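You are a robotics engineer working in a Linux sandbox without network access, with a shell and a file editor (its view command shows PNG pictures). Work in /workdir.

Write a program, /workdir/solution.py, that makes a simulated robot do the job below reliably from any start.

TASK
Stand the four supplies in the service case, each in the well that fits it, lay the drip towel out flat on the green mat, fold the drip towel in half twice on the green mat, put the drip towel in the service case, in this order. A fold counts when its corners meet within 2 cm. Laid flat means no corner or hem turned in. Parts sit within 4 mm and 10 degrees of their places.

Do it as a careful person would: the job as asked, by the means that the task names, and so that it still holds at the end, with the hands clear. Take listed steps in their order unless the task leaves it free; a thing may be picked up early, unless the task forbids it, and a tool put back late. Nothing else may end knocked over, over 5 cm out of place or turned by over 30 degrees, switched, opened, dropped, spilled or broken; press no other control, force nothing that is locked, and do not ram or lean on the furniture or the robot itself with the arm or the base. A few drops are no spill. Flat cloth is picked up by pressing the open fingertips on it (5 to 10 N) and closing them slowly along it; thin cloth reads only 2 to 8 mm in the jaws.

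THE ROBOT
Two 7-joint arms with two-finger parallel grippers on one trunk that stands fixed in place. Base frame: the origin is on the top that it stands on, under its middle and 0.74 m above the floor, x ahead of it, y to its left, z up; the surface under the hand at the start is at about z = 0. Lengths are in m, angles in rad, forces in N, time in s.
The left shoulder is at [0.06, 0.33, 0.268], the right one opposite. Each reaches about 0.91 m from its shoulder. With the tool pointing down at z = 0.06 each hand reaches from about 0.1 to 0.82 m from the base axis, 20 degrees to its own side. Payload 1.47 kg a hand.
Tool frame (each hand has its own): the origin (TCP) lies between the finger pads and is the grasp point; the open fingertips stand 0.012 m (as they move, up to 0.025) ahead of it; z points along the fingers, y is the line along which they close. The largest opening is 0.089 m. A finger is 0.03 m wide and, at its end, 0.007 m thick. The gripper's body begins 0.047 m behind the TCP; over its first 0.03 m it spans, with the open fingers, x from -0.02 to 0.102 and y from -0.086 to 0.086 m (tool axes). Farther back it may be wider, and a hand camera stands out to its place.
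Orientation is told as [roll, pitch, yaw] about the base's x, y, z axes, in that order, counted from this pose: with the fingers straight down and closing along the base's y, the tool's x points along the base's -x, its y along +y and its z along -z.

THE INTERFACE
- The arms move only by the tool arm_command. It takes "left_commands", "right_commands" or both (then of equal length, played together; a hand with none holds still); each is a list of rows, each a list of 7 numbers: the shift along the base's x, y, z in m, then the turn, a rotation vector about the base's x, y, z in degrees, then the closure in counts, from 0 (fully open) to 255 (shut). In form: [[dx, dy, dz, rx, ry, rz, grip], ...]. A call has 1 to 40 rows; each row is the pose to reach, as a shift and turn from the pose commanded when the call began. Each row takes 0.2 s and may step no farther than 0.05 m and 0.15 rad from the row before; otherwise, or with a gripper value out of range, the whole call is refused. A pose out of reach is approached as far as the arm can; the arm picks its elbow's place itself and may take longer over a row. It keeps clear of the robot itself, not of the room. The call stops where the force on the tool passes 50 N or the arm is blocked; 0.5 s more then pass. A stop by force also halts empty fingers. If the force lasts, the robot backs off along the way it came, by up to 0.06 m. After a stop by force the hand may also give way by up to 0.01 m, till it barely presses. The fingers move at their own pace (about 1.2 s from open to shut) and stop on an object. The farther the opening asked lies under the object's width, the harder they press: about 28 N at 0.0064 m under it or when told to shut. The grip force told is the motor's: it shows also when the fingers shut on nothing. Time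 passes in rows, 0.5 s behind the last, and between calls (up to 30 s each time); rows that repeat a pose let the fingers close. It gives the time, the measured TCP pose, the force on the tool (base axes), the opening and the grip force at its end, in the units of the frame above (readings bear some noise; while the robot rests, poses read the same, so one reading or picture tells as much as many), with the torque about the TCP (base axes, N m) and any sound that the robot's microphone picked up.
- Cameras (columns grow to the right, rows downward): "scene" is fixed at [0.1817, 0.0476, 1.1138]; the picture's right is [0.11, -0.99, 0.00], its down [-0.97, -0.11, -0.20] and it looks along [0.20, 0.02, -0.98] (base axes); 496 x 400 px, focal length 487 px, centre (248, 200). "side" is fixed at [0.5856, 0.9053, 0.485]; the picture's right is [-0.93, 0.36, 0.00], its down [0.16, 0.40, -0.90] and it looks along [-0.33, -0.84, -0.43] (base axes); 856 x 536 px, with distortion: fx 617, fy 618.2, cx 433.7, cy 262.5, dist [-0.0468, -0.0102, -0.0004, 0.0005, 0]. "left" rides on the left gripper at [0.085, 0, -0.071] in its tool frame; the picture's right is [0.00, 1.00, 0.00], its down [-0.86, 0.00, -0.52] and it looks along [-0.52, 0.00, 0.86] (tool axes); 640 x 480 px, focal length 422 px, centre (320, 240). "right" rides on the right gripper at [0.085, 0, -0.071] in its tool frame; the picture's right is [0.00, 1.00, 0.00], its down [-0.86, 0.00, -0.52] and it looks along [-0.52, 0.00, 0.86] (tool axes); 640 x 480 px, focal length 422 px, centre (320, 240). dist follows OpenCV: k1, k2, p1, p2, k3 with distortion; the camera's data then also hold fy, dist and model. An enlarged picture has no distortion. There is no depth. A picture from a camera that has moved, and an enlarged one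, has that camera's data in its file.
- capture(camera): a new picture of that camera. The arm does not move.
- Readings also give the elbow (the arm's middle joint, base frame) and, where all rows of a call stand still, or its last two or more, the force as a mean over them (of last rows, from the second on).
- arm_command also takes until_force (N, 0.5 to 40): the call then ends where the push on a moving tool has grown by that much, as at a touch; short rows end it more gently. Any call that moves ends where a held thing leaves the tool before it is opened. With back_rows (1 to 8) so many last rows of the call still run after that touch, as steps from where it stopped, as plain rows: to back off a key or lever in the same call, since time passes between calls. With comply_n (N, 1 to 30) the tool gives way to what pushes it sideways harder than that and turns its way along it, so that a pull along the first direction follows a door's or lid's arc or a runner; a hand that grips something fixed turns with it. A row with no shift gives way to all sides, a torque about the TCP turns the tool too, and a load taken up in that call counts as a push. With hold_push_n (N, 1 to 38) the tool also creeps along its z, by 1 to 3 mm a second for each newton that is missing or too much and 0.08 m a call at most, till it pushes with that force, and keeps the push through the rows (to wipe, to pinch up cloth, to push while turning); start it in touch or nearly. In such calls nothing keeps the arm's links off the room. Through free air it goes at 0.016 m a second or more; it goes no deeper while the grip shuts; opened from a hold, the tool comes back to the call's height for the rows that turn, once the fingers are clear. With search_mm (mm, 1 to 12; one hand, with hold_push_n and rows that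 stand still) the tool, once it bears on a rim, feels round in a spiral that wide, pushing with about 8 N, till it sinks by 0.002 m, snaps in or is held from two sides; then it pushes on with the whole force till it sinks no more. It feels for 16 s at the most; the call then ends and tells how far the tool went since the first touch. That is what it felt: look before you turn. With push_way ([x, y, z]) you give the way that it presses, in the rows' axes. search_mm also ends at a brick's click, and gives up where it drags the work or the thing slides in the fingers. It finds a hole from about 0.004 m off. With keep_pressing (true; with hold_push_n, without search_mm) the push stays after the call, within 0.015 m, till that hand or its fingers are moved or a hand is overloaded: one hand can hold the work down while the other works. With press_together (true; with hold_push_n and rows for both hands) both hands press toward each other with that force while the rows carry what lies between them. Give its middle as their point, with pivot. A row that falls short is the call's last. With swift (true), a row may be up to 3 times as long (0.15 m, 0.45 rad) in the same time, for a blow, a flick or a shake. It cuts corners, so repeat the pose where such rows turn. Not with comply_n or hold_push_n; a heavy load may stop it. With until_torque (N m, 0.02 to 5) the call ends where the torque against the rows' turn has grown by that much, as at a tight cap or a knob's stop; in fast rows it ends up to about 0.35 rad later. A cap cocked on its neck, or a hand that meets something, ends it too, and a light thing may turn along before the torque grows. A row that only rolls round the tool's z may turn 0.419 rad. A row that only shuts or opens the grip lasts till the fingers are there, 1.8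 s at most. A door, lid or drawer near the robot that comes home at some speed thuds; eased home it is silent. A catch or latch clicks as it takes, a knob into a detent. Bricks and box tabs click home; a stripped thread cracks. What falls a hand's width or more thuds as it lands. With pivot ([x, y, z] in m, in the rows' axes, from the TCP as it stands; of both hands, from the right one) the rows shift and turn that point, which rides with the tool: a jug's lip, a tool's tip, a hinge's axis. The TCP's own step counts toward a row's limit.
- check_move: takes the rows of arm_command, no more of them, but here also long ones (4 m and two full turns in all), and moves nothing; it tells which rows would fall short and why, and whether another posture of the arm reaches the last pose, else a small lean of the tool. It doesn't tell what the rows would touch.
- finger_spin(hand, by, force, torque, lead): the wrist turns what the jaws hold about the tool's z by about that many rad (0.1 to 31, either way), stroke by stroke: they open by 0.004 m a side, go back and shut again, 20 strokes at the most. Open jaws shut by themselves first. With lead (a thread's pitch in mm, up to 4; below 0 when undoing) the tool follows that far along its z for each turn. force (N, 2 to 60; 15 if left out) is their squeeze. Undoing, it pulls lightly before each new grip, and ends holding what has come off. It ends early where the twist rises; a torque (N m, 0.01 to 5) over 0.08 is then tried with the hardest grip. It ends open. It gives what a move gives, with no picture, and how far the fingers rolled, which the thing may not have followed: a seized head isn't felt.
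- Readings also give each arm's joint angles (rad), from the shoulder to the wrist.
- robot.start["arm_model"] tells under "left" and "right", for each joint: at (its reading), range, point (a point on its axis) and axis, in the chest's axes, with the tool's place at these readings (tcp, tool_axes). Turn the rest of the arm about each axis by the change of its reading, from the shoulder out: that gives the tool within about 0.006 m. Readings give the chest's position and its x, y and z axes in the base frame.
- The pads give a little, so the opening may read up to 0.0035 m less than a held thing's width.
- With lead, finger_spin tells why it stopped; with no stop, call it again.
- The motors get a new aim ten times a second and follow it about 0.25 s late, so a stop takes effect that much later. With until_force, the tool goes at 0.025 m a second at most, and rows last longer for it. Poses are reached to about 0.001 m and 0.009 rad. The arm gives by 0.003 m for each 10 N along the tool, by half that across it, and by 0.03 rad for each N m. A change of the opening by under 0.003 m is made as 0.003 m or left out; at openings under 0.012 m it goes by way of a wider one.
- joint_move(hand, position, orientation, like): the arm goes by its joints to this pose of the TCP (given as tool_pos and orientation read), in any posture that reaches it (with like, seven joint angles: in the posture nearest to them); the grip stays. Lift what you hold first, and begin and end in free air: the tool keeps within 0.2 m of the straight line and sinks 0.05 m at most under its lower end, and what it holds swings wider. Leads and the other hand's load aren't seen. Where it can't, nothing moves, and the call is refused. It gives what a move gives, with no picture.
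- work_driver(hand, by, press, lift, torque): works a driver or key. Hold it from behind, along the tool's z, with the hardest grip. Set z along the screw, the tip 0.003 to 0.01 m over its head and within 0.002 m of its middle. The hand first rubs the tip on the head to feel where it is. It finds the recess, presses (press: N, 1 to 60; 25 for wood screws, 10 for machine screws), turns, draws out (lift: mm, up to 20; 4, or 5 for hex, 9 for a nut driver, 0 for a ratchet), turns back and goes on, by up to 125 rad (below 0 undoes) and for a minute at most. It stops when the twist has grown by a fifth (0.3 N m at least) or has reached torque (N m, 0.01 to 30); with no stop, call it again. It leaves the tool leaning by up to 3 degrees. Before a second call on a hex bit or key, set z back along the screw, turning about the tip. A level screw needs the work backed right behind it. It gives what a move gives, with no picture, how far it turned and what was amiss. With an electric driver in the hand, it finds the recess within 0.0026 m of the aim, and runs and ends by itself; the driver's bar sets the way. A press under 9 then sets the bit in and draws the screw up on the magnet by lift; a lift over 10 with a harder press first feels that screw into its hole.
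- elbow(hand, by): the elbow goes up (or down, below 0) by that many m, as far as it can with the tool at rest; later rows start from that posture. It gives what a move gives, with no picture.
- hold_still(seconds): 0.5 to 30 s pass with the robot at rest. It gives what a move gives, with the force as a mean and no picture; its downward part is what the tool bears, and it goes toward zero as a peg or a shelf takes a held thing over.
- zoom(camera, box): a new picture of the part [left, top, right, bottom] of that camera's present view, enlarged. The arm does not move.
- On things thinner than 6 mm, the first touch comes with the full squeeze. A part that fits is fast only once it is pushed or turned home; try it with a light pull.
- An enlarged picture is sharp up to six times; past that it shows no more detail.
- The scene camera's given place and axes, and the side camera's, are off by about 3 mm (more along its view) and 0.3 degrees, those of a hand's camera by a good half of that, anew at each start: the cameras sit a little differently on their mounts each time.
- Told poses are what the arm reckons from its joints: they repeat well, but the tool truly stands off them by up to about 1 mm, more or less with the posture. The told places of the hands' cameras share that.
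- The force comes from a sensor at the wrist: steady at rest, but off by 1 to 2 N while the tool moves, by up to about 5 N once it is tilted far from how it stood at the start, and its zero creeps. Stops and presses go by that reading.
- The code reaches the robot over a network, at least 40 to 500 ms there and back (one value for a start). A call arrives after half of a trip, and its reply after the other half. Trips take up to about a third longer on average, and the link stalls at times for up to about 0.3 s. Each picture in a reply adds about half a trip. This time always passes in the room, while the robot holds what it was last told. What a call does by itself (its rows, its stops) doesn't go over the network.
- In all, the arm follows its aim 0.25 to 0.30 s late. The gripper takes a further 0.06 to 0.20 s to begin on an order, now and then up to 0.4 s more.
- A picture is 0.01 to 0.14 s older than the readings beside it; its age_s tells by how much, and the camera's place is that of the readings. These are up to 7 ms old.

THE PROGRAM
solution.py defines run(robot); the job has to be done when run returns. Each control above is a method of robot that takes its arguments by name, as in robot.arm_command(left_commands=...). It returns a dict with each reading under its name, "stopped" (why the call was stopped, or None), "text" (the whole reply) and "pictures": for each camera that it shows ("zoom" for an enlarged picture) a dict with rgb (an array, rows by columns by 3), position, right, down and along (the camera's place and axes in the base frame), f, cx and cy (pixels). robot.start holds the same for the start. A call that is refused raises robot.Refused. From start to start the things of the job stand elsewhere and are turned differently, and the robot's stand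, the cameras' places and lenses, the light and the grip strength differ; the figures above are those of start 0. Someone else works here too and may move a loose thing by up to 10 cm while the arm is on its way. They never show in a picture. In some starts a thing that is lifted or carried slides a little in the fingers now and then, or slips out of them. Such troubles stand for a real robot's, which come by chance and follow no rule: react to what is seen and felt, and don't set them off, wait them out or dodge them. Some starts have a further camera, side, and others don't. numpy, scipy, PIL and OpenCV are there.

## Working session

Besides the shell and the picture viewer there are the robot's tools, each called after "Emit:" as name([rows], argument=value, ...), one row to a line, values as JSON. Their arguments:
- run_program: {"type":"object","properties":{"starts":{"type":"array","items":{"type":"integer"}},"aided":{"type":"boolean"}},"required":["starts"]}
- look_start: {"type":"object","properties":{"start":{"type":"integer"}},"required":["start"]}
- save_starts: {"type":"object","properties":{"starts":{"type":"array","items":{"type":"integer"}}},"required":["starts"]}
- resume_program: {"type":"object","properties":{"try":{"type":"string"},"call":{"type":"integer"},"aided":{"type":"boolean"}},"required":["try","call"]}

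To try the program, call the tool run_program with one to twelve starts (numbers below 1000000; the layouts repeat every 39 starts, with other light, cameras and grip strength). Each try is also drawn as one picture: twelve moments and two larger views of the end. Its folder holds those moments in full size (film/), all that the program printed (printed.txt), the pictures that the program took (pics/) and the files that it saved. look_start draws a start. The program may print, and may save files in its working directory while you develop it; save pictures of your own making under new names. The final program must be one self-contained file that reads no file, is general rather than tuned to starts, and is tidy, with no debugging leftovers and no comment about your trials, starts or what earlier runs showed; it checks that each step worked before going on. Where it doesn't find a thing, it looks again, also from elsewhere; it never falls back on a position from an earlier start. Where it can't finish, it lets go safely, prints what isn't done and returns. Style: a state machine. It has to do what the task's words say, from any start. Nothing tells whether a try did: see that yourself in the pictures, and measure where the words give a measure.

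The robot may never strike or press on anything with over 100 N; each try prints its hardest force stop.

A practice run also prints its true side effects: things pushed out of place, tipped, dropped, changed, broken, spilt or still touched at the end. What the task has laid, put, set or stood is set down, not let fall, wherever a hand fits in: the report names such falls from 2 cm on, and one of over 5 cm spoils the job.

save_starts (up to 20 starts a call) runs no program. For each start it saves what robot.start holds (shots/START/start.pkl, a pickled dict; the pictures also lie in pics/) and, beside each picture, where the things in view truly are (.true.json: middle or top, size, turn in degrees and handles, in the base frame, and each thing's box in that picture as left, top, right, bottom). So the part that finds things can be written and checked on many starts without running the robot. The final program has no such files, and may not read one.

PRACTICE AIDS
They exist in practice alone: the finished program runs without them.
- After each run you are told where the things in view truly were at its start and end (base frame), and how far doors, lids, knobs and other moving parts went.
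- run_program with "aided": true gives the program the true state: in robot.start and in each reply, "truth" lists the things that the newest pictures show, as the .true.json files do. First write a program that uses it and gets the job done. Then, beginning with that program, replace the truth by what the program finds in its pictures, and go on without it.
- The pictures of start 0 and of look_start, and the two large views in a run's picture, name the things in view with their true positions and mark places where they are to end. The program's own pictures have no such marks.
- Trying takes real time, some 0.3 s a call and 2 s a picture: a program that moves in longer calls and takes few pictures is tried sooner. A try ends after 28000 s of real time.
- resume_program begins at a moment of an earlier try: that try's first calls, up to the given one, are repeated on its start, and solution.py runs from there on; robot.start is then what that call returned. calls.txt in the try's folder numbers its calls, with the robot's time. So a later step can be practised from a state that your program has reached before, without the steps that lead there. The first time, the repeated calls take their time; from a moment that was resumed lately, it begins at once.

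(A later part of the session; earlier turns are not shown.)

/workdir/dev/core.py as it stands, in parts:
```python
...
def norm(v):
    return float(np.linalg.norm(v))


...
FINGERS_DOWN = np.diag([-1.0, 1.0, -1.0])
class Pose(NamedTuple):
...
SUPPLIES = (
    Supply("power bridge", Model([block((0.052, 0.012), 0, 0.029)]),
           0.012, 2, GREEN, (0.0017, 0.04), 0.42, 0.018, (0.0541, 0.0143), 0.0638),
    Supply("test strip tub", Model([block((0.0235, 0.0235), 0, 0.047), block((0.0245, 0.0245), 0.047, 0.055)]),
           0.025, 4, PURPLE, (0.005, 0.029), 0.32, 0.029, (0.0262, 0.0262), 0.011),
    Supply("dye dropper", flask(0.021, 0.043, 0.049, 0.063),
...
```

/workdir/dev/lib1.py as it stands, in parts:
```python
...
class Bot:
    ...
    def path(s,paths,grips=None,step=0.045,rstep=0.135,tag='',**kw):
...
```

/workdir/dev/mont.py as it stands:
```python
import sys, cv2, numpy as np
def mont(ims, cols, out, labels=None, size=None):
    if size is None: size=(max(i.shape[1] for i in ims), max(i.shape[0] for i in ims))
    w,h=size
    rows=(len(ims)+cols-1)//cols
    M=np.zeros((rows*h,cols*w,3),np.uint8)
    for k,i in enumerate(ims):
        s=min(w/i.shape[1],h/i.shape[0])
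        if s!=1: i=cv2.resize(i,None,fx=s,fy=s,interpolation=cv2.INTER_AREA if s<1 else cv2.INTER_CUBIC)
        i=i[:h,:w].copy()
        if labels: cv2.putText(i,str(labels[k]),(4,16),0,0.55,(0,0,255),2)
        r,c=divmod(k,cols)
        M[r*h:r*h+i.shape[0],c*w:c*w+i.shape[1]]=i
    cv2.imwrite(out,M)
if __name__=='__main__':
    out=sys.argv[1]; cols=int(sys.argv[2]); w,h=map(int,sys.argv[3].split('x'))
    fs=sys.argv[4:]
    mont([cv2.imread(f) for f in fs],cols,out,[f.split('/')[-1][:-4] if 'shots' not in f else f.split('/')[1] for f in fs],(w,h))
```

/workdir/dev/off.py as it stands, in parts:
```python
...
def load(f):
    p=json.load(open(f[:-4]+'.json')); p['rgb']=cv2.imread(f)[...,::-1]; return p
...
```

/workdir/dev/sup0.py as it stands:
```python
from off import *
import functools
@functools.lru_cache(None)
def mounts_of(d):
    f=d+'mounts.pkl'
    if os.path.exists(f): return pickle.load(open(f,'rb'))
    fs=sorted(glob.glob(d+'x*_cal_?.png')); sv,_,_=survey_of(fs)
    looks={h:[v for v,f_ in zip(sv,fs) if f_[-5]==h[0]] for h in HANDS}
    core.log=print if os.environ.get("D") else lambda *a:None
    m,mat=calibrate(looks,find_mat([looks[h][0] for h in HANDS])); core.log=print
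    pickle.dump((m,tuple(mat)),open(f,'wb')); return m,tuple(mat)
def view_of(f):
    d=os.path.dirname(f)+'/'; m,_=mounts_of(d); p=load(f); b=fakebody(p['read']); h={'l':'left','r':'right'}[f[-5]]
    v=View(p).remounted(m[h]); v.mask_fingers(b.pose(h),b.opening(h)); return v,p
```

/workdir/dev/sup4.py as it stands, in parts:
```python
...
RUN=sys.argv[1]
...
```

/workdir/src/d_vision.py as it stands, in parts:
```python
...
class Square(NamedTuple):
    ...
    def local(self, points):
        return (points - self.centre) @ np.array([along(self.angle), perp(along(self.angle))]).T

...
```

View /workdir/runs/028_start9/film.png

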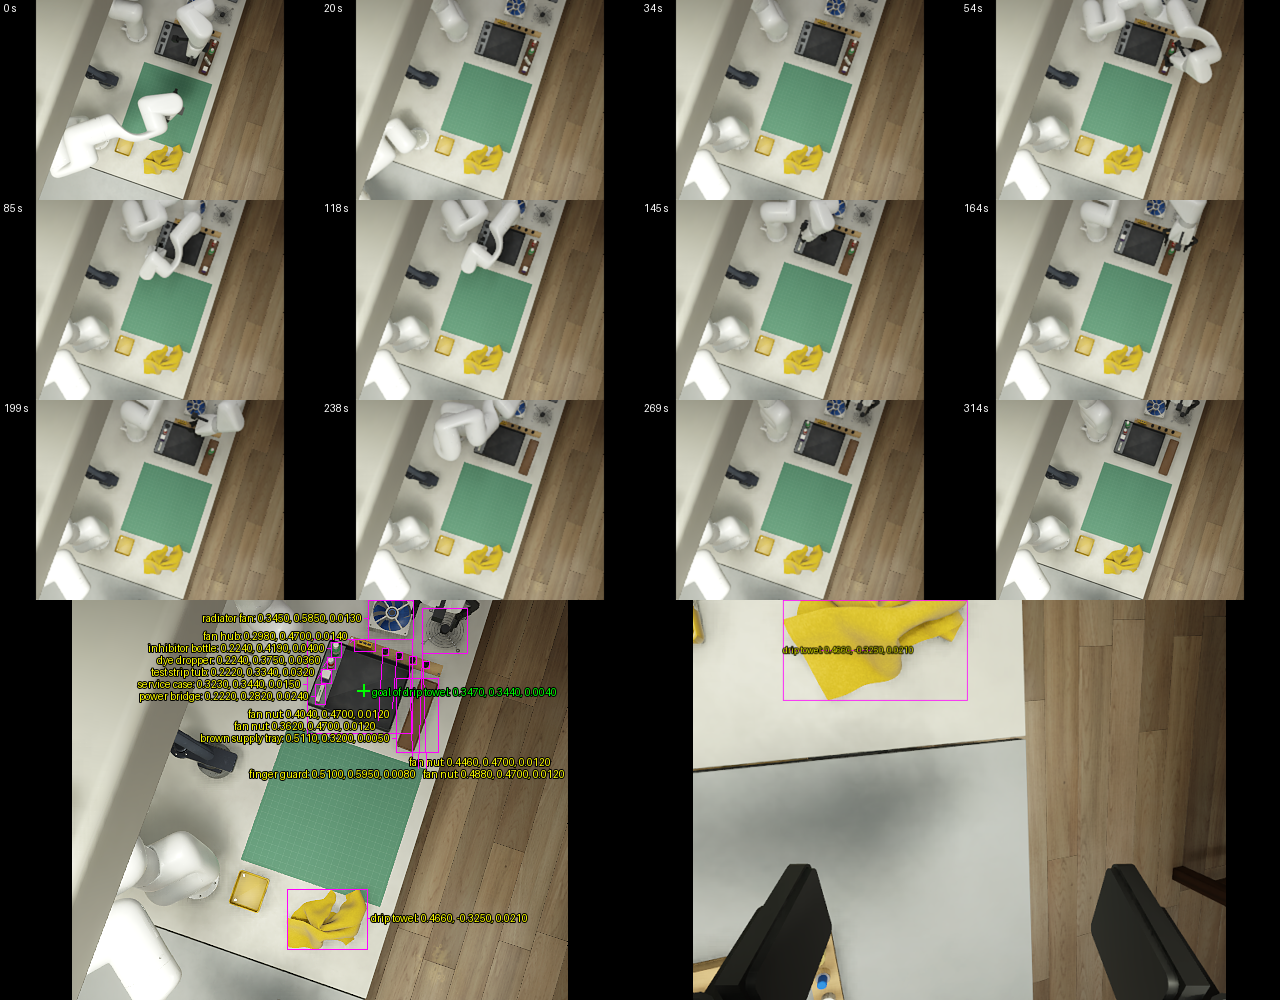

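```bash
cd /workdir; python3 - <<'E'
import json,glob,collections,numpy as np
D=collections.defaultdict(list)
for S in range(39):
    T=[t for f in glob.glob(f'/workdir/shots/{S}/pics/*.true.json') for t in json.load(open(f))['things']]
    for f in glob.glob(f'/workdir/runs/02[458]_start{S}/x*.json'): T+=json.load(open(f)).get('truth') or []
    m=[t for t in T if t['name']=='green mat'][0]['top']; seen=set()
    for t in T:
        if 'centre' in t and t['name'] not in seen and 'size' in t:
            seen.add(t['name']); D[t['name']].append((S,t['centre'][0]-m[0]+0.37,t['centre'][1]-m[1],t['foot_top_z'],t['size'],t['yaw']))
for k,v in D.items(): print(k,len(v),np.round(np.mean([x[1:3] for x in v],0),3),np.round(np.std([x[1:3] for x in v],0),3),v[0][3:])
for S in range(39):
    T=[t for f in glob.glob(f'/workdir/shots/{S}/pics/*.true.json') for t in json.load(open(f))['things']]
    print(S,[t for t in T if t['name']=='green mat'][0]['top'][:2],end='; ')
E
python3 - <<'E'
import cv2,glob,numpy as np
ims=[]
for S in (11,34,37):
    import json
    for f in glob.glob(f'/workdir/shots/{S}/pics/*.true.json'):
        if any('leaflet' in t['name'] for t in json.load(open(f))['things']): ims.append(cv2.resize(cv2.imread(f.replace('.true.json','.png')),(856,536))); print(f)
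cv2.imwrite('/workdir/dev/m0.png',np.hstack(ims[:2]))
E
```

```text
service case 39 [0.324 0.326] [0.029 0.021] ([0.0, 0.03], [0.204, 0.256, 0.03], -75.0)
inhibitor bottle 39 [0.544 0.359] [0.018 0.017] ([0.004, 0.075], [0.028, 0.028, 0.071], 104.0)
dye dropper 39 [0.543 0.41 ] [0.019 0.017] ([0.004, 0.068], [0.021, 0.021, 0.064], 104.0)
test strip tub 39 [0.548 0.246] [0.021 0.017] ([0.004, 0.06], [0.025, 0.025, 0.056], 104.0)
power bridge 39 [0.546 0.303] [0.018 0.017] ([0.004, 0.043], [0.052, 0.012, 0.039], 154.0)
brown supply tray 36 [0.544 0.331] [0.018 0.017] ([0.0, 0.01], [0.22, 0.056, 0.01], 104.0)
fan nut 39 [0.408 0.505] [0.038 0.   ] ([0.004, 0.02], [0.018, 0.018, 0.016], -90.0)
finger guard 25 [0.51 0.63] [0. 0.] ([0.0, 0.015], [0.117, 0.115, 0.015], 95.0)
fan hub 39 [0.298 0.505] [0. 0.] ([0.004, 0.024], [0.016, 0.064, 0.02], 90.0)
radiator fan 27 [0.345 0.62 ] [0. 0.] ([0.0, 0.025], [0.12, 0.119, 0.025], 94.0)
drain valve 12 [ 0.31  -0.705] [0. 0.] ([0.005, 0.043], [0.021, 0.021, 0.038], -90.0)
orange bent tube 9 [ 0.184 -0.739] [0. 0.] ([0.004, 0.097], [0.07, 0.12, 0.093], 90.0)
fan shroud 7 [0.515 0.79 ] [0. 0.] ([0.0, 0.01], [0.12, 0.119, 0.01], 87.0)
long radiator 4 [0.355 0.87 ] [0. 0.] ([0.0, 0.074], [0.304, 0.12, 0.074], 90.0)
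pump cover 1 [ 0.205 -0.04 ] [0. 0.] ([-0.345, -0.312], [0.058, 0.058, 0.033], 90.0)
loop pump 3 [ 0.208 -0.04 ] [0. 0.] ([-0.4, -0.233], [0.12, 0.126, 0.166], 90.0)
heat sensor 6 [ 0.31  -0.745] [0. 0.] ([0.005, 0.034], [0.018, 0.018, 0.029], -90.0)
blanking plug 3 [ 0.31  -0.785] [0. 0.] ([0.005, 0.021], [0.019, 0.019, 0.016], -90.0)
leaflet 3 [0.101 0.87 ] [0. 0.] ([0.0, 0.265], [0.42, 0.193, 0.265], 90.0)
0 [0.37, 0.015]; 1 [0.37, -0.185]; 2 [0.37, -0.035]; 3 [0.37, -0.035]; 4 [0.37, 0.015]; 5 [0.37, 0.065]; 6 [0.37, 0.015]; 7 [0.37, 0.065]; 8 [0.37, 0.015]; 9 [0.37, -0.035]; 10 [0.37, -0.035]; 11 [0.37, 0.015]; 12 [0.37, 0.015]; 13 [0.37, -0.085]; 14 [0.37, 0.015]; 15 [0.37, 0.015]; 16 [0.37, -0.085]; 17 [0.37, -0.085]; 18 [0.37, -0.085]; 19 [0.37, 0.015]; 20 [0.32, 0.065]; 21 [0.37, 0.015]; 22 [0.37, -0.035]; 23 [0.37, 0.015]; 24 [0.37, 0.015]; 25 [0.37, 0.015]; 26 [0.37, -0.185]; 27 [0.37, 0.015]; 28 [0.37, 0.015]; 29 [0.37, 0.065]; 30 [0.37, 0.015]; 31 [0.37, -0.085]; 32 [0.37, -0.185]; 33 [0.37, 0.065]; 34 [0.37, 0.015]; 35 [0.37, 0.015]; 36 [0.37, 0.065]; 37 [0.37, 0.015]; 38 [0.32, 0.065]; /workdir/shots/11/pics/000_side.true.json
/workdir/shots/11/pics/000_scene.true.json
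/workdir/shots/11/pics/000_right.true.json
/workdir/shots/11/pics/000_left.true.json
/workdir/shots/34/pics/000_side.true.json
/workdir/shots/34/pics/000_scene.true.json
/workdir/shots/34/pics/000_right.true.json
/workdir/shots/34/pics/000_left.true.json
/workdir/shots/37/pics/000_side.true.json
/workdir/shots/37/pics/000_scene.true.json
/workdir/shots/37/pics/000_right.true.json
/workdir/shots/37/pics/000_left.true.json
```

View /workdir/dev/m0.png

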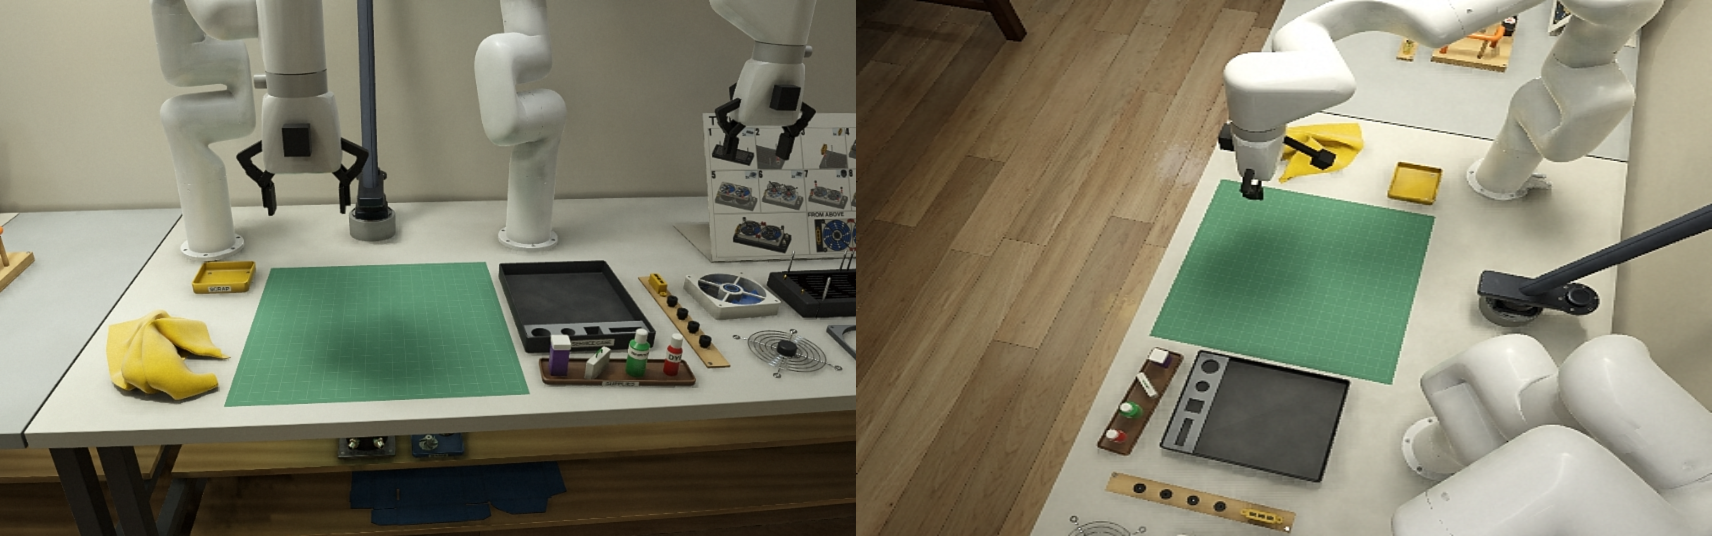

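```bash
cd /workdir; python3 - <<'E'
import cv2,glob,numpy as np,sys
sys.path.insert(0,'dev')
from mont import mont
fs=[]
for S in (1,26,32,5,7,29,33,36,20,38):
    for c in ('side','scene'):
        f=glob.glob(f'/workdir/shots/{S}/pics/000_{c}.png')
        if f: fs.append((f[0],f'{S} {c}'))
mont([cv2.imread(f) for f,_ in fs],4,'dev/m0.png',[l for _,l in fs],(480,340)); print(len(fs))
E
```

```text
20
```

View /workdir/dev/m0.png

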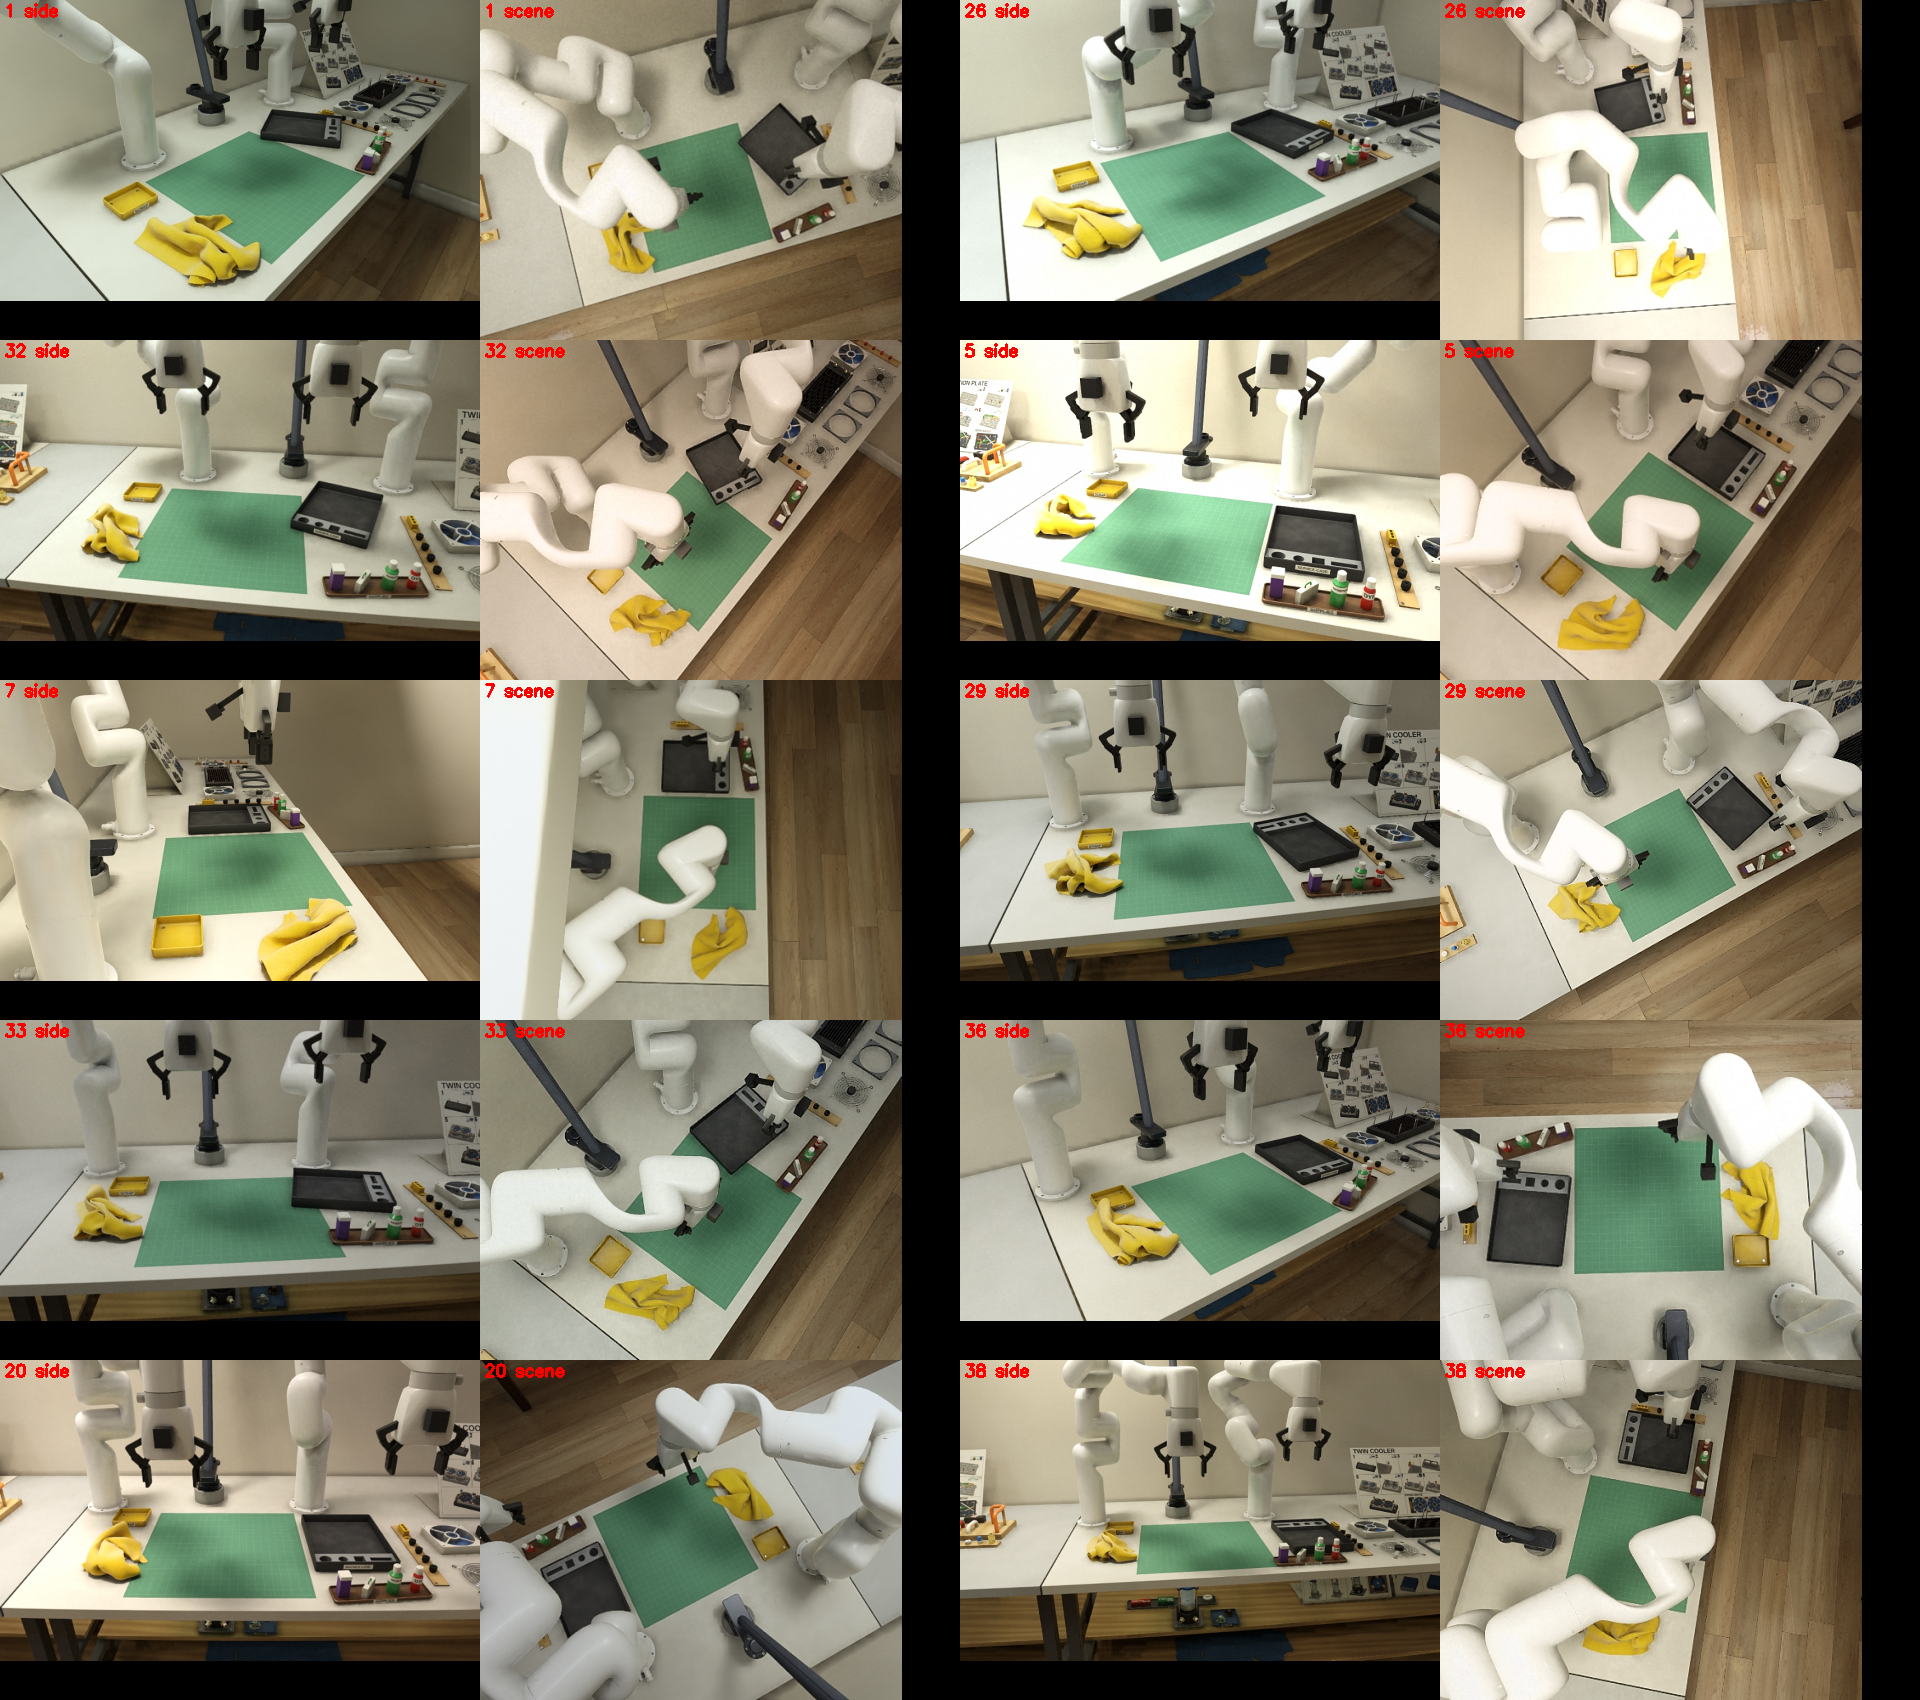

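```bash
cd /workdir/dev; cat > sup5.py <<'E'
from sup4 import *
for d in sorted(glob.glob(f'/workdir/runs/{RUN}_start*/')):
    for s in SUPPLIES:
        out=[]
        for f in sorted(glob.glob(d+f'x*_{s.name.split()[-1]}_l.json')):
            p=json.load(open(f)); r=p['read']; t=TT(p,s.name)
            if not t or r['left_grip_force']<5: out.append('|'); continue
            H=Pose(np.array(r['left_tool_pos']),Rotation.from_euler('xyz',r['left_orientation']).as_matrix()@FINGERS_DOWN)
            out.append(f"{np.round(H.local(np.array(t['centre']))*1000).astype(int)}t{t['tilt']}")
        if out: print(d.split('start')[-1],s.name[-6:],*out)
E
python3 sup5.py 028; grep -E "^  #|SETBACK|STOOD" ../runs/028_start4/log.txt | cut -c1-330 | sed -n '18,36p';  grep -E "^  #|SETBACK|STOOD" ../runs/028_start35/log.txt | cut -c1-400 | sed -n '24,36p'
```

```text
0/ bridge | [-19   0  19]t0 [-19   0  19]t0
0/ ip tub | [13  0 28]t0 [13  0 28]t0
0/ ropper | [-18   0  18]t0 [-18   0  18]t0
0/ bottle | [-16   0  16]t0 [-16   0  16]t0
10/ bridge | [13  0 24]t0 [13  1 24]t0
10/ ip tub | [-9  0 28]t0 [-8  0 29]t1 | [ 6  0 29]t1 [ 5 -1 29]t1
10/ ropper | [-1  0 22]t0 [ 0  0 21]t0
10/ bottle | [ 0  0 18]t0 [ 0  0 18]t0
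14/ bridge | [13  0 24]t0 [14  1 24]t1 [14  2 22]t5
14/ ip tub | [ 7  0 28]t0 [ 9  0 27]t0
14/ ropper | [-5  1 25]t0 [-6  1 25]t1
14/ bottle | [ 1  0 18]t0 [ 1  0 19]t1
17/ bridge | [-14   0  23]t0 [-15   0  23]t1
17/ ip tub | [ 4  0 29]t0 [ 4 -1 28]t1
17/ ropper | [-2  0 22]t0 [-3  0 23]t0 | [-3 -1 22]t0 [-4  1 23]t4 | | |
2/ bridge | [-5  1 25]t0 [-5  0 26]t0
21/ bridge | [ 0 -1 23]t0 [ 2  0 22]t0
21/ ip tub | [-1  0 26]t0 [-1 -2 29]t0
21/ ropper | [-1 -1 22]t0 [-1  0 22]t0
21/ bottle | [-1 -1 18]t0 [-2 -1 19]t1
24/ bridge | [-7  0 25]t0 [-7  0 26]t0
24/ ip tub | [ 1  1 26]t0 [ 2  0 28]t0
24/ ropper | | [ 0 -1 22]t0 [ 0  0 22]t0
24/ bottle | [-1  0 18]t0 [-1  0 18]t0
29/ bridge | [-18   0  19]t0 [-18   0  19]t0
29/ ip tub | [-21   0  22]t0 [-20   0  21]t0
29/ ropper | [-18   1  18]t0 [-17   0  18]t0
29/ bottle | [ 9  0 20]t0 [10  0 23]t0 | [-14   0  22]t1 [-15   0  21]t3 | [-14   1  22]t0 [-15   0  23]t2 | [-14   0  23]t1 [-14  -1  23]t2 | [-15   0  22]t0 [-15   0  23]t2 |
35/ bridge | [10  0 25]t1 [11  1 25]t1
35/ ip tub | [13  0 28]t0 [13 -1 27]t0
35/ ropper | [-7  0 23]t0 [-8  0 24]t0
35/ bottle | [-6 -1 20]t0 [-7  0 21]t0
38/ bridge | [-19   0  20]t0 [-20   0  20]t0 | [ 9  0 25]t0 [ 9  0 26]t0
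38/ ip tub | [-7  0 29]t0 [-8  0 29]t0
38/ ropper | [-9  0 23]t0 [-8  0 23]t0
38/ bottle | [-4  0 19]t0 [-4  0 19]t1 | [-4  0 19]t0 [-4  1 19]t2 | [-5  0 20]t0 [-6  0 21]t4 | [-6  0 21]t0 [-6 -1 21]t6 |
4/ bridge | [-18   0  19]t0 [-20   0  21]t4
9/ bridge | [-17   1  20]t0 [-20   0  23]t5 [-19   0  24]t18 [-19   0  24]t18
9/ ip tub | [13  0 27]t0 [13  0 26]t0
9/ ropper | [-17   0  19]t0 [-18   0  17]t1
9/ bottle | [-11   0  20]t0 [-12  -1  21]t1
  #18 [45.0/67] joint  dq=0.05 | l [0.545 0.31  0.18 ] [ 0.    0.75 -0.61] F=[-0.6 -0.9  1.9] w=0.0889 g=0.0 q=[ 0.9  1.1 -1.3  1.2  0.4  1.9  2.2]  
  #19 [46.5/69] arm_c3  | l [0.546 0.309 0.121] [-0.    0.75 -0.62] F=[-0.7 -1.   2.3] w=0.0281 g=0.0 q=[ 0.9  1.2 -1.2  1.3  0.5  1.8  2.2]  
  #20 x008_bridge_l
  #21 [50.6/75] arm_c8 {'until_force': 5.0} | l [0.545 0.311 0.05 ] [ 0.    0.75 -0.62] F=[-0.9 -0.5  2.3] w=0.0281 g=0.0 q=[ 0.9  1.3 -1.2  1.3  0.6  1.7  2.2]  
  #22 [52.3/77] arm_c1  | l [0.546 0.311 0.05 ] [ 0.    0.75 -0.62] F=[-0.7 -0.4  2.3] w=0.012 g=27.2 q=[ 0.9  1.3 -1.2  1.3  0.6  1.7  2.2]  
  #23 x009_bridge_l
  #24 [54.0/82] arm_c2  | l [0.546 0.311 0.089] [ 0.    0.75 -0.62] F=[-0.7 -0.6  1.6] w=0.012 g=27.2 q=[ 0.9  1.2 -1.2  1.3  0.5  1.8  2.2]  
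  #25 [57.8/87] arm_c15  | l [0.229 0.396 0.088] [0.   0.75 0.49] F=[ 0.9 -1.   0.7] w=0.012 g=27.1 q=[ 1.2  1.1 -1.6  2.5  0.7  1.7  2.4]  
  #26 x010_bridge_l
  #27 [63.0/96] arm_c19  | l [0.546 0.312 0.063] [-0.01  0.75 -0.62] F=[-0.7 -0.7  1.7] w=0.012 g=26.8 q=[ 0.9  1.2 -1.2  1.3  0.6  1.7  2.2]  
  #28 [64.3/99] arm_c7 {'until_force': 4.0} | l [0.546 0.311 0.062] [-0.    0.75 -0.62] F=[-0.4 -0.8  2.1] w=0.012 g=27.3 q=[ 0.9  1.2 -1.2  1.3  0.5  1.7  2.2] STOP stopped in row 2 (left hand): the force on the tool changed by as much as was asked; the commanded pose now lies on the  
  #29 [65.7/100] arm_c1  | l [0.546 0.311 0.062] [-0.    0.75 -0.62] F=[-0.6 -0.7  1.5] w=0.02 g=0.1 q=[ 0.9  1.2 -1.2  1.3  0.6  1.7  2.2]  
  #30 [67.1/102] arm_c3  | l [0.545 0.311 0.107] [-0.    0.75 -0.62] F=[-0.7 -1.1  2.1] w=0.02 g=0.0 q=[ 0.9  1.2 -1.2  1.3  0.5  1.8  2.2]  
  #31 [68.3/104] arm_c2  | l [0.546 0.31  0.181] [ 0.    0.76 -0.62] F=[-0.8 -0.5  1.8] w=0.02 g=0.0 q=[ 0.9  1.1 -1.3  1.2  0.4  1.9  2.2]  
SETBACK the service case is no longer there
  #32 [69.8/105] arm_c1  | l [0.545 0.31  0.18 ] [ 0.    0.76 -0.62] F=[-0.7 -0.7  1.8] w=0.0299 g=0.1 q=[ 0.9  1.1 -1.2  1.2  0.4  1.9  2.2]  
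  #33 [70.8/106] arm_c1  | l [0.545 0.31  0.18 ] [ 0.    0.76 -0.62] F=[-0.8 -0.5  1.9] w=0.0299 g=0.0 q=[ 0.9  1.1 -1.2  1.2  0.4  1.9  2.2]  
  #34 [77.2/113] joint  dq=0.01 | l [0.402 0.39  0.359] [0.   0.46 1.57] F=[ 0.6 -0.3 -0.4] w=0.0299 g=0.0 q=[ 1.4  0.6 -2.3  2.   0.7  2.  -2.4]  
  #35 [79.2/116] arm_c1  | l [0.402 0.39  0.359] [0.   0.46 1.57] F=[ 0.6 -0.3 -0.4] w=0.0884 g=0.1 q=[ 1.4  0.6 -2.3  2.   0.7  2.  -2.4]  
  #24 [49.4/77] arm_c8 {'until_force': 5.0} | l [0.548 0.341 0.051] [ 0.   -0.45 -0.68] F=[ 0.2 -0.3  0.2] w=0.0276 g=0.0 q=[-0.9  0.8  1.   1.9  2.5 -0.5 -0.3]  
  #25 [50.7/79] arm_c1  | l [0.549 0.341 0.051] [ 0.   -0.45 -0.68] F=[ 0.1 -0.3  0.1] w=0.012 g=27.3 q=[-0.9  0.8  1.   1.9  2.5 -0.5 -0.3]  
  #26 x010_bridge_l
  #27 [51.8/82] arm_c2  | l [0.548 0.341 0.089] [ 0.   -0.45 -0.68] F=[ 0.2 -0.2 -0.1] w=0.012 g=27.8 q=[-1.   0.7  1.1  1.9  2.6 -0.6 -0.4]  
  #28 [55.6/88] arm_c16  | l [0.201 0.299 0.089] [-0.   -0.46 -2.  ] F=[ 0.1 -0.4  0. ] w=0.012 g=28.3 q=[-1.8  1.   1.8  2.8  2.5 -0.9 -1.3]  
  #29 x011_bridge_l
  #30 [56.8/91] arm_c2  | l [0.199 0.301 0.073] [ 0.   -0.45 -2.  ] F=[ 0.1 -0.3  0.1] w=0.012 g=27.7 q=[-1.8  1.   1.7  2.8  2.5 -0.9 -1.3]  
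  #31 [58.4/94] arm_c13 {'until_force': 4.0} | l [0.2   0.3   0.067] [ 0.   -0.44 -2.  ] F=[ 0.1 -0.3  1.1] w=0.012 g=27.4 q=[-1.7  0.9  1.7  2.8  2.5 -0.9 -1.3] STOP stopped in row 5 (left hand): the force on the tool changed by as much as was asked; the commanded pose now lies on the  
  #32 [62.9/101] arm_c2 {'hold_push_n': 9.0, 'search_mm': 4.0, 'push_way': [0, 0, -1]} | l [0.198 0.301 0.051] [-0.   -0.45 -2.01] F=[0.2 0.1 1.4] w=0.012 g=28.4 q=[-1.7  0.9  1.6  2.8  2.4 -0.8 -1.3] STOP stopped in row 2 (left hand): it sank and bears again, or is held from two sides; the commanded pose is now the measured ['the left tool went since the first touch: [-0.0016, 0.0008, -0.0159]']
  #33 [63.8/102] arm_c1  | l [0.198 0.301 0.051] [-0.   -0.45 -2.01] F=[ 0.2 -0.2  0.1] w=0.0201 g=0.1 q=[-1.7  0.9  1.6  2.8  2.4 -0.8 -1.3]  
  #34 [65.4/104] arm_c3  | l [0.198 0.301 0.096] [-0.   -0.45 -2.01] F=[-0.1 -0.4  0. ] w=0.0201 g=0.1 q=[-1.8  1.1  1.9  2.8  2.4 -1.1 -1.1]  
  #35 [66.1/105] arm_c6  | l [0.198 0.301 0.096] [-0.   -0.45 -2.01] F=[ 0.1 -0.2  0. ] w=0.0201 g=0.1 q=[-1.8  1.2  1.9  2.8  2.4 -1.1 -1.1]  ["left hand out of reach, approached as far as the arm can: row 1 (row 1: the arm would meet the robot's body; short by 0.02 m and 0.0 rad)"]
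SETBACK the left hand did not arrive
```

```bash
cd /workdir; grep -E "^   true dye|SETBACK|STOOD" runs/028_start24/log.txt | cut -c1-150; grep -A3 "^close look dye" runs/028_start24/log.txt | cut -c1-200; python3 - <<'E'
import json,glob,numpy as np
# any unexplained jumps of things between pictures in all aided runs?
for d in sorted(glob.glob('/workdir/runs/0*_start*/')):
    last={}
    for f in sorted(glob.glob(d+'x*.json')):
        try: p=json.load(open(f))
        except Exception: continue
        for t in p.get('truth') or []:
            if 'centre' in t and t['name'] not in('fan nut','drip towel') :
                c=np.array(t['centre']); n=t['name']
                if n in last and np.linalg.norm(c-last[n])>0.012 and ('028' not in d or n not in('power bridge','test strip tub','dye dropper','inhibitor bottle')): print(d[-14:],f.split('/')[-1],n,last[n],c)
                last[n]=c
E
```

```text
   true dye dropper [0.558, 0.42, 0.036] 79.0 0 err [8.4 2.8]
STOOD power bridge
   true dye dropper [0.558, 0.42, 0.036] 79.0 0 err [8.6 2.5]
STOOD test strip tub
   true dye dropper [0.558, 0.42, 0.036] 79.0 0 err [16.9  9.9]
SETBACK the dye dropper is no longer there
   true dye dropper [0.558, 0.42, 0.036] 79.0 0 err [8.5 2.8]
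STOOD dye dropper
   true dye dropper [0.394, 0.373, 0.036] 70.0 0 err [-1.8  0.5]
STOOD inhibitor bottle
   true dye dropper [0.394, 0.373, 0.036] 70.0 0 err [-1.3  0.7]
close look dye dropper Thing(model=<<run_path>.Model object at 0x7fbc64246990>, pose=Pose(p=array([0.583, 0.426, 0.004]), R=array([[ 0.5  , -0.866,  0.   ],
       [ 0.866,  0.5  ,  0.   ],
       [ 0.   ,  0.   ,  1.   ]])), score=np.float64(0.14536827546205155))
SETBACK the dye dropper is no longer there
--
close look dye dropper Thing(model=<<run_path>.Model object at 0x7fbc64246990>, pose=Pose(p=array([0.557, 0.419, 0.004]), R=array([[ 0.866,  0.5  ,  0.   ],
       [-0.5  ,  0.866,  0.   ],
       [ 0.   ,  0.   ,  1.   ]])), score=np.float64(0.503307153979197))
  #65 [138.3/201] arm_c8 {'until_force': 5.0} | l [0.557 0.418 0.058] [ 0.01  0.   -0.52] F=[ 0.5 -0.2  0.3] w=0.0372 g=0.0 q=[ 0.6  0.5 -0.8  2.1  0.5  0.8  2.1]  
ns/006_start1/ x04_laid.json service case [0.297 0.148 0.015] [0.285 0.14  0.015]
```

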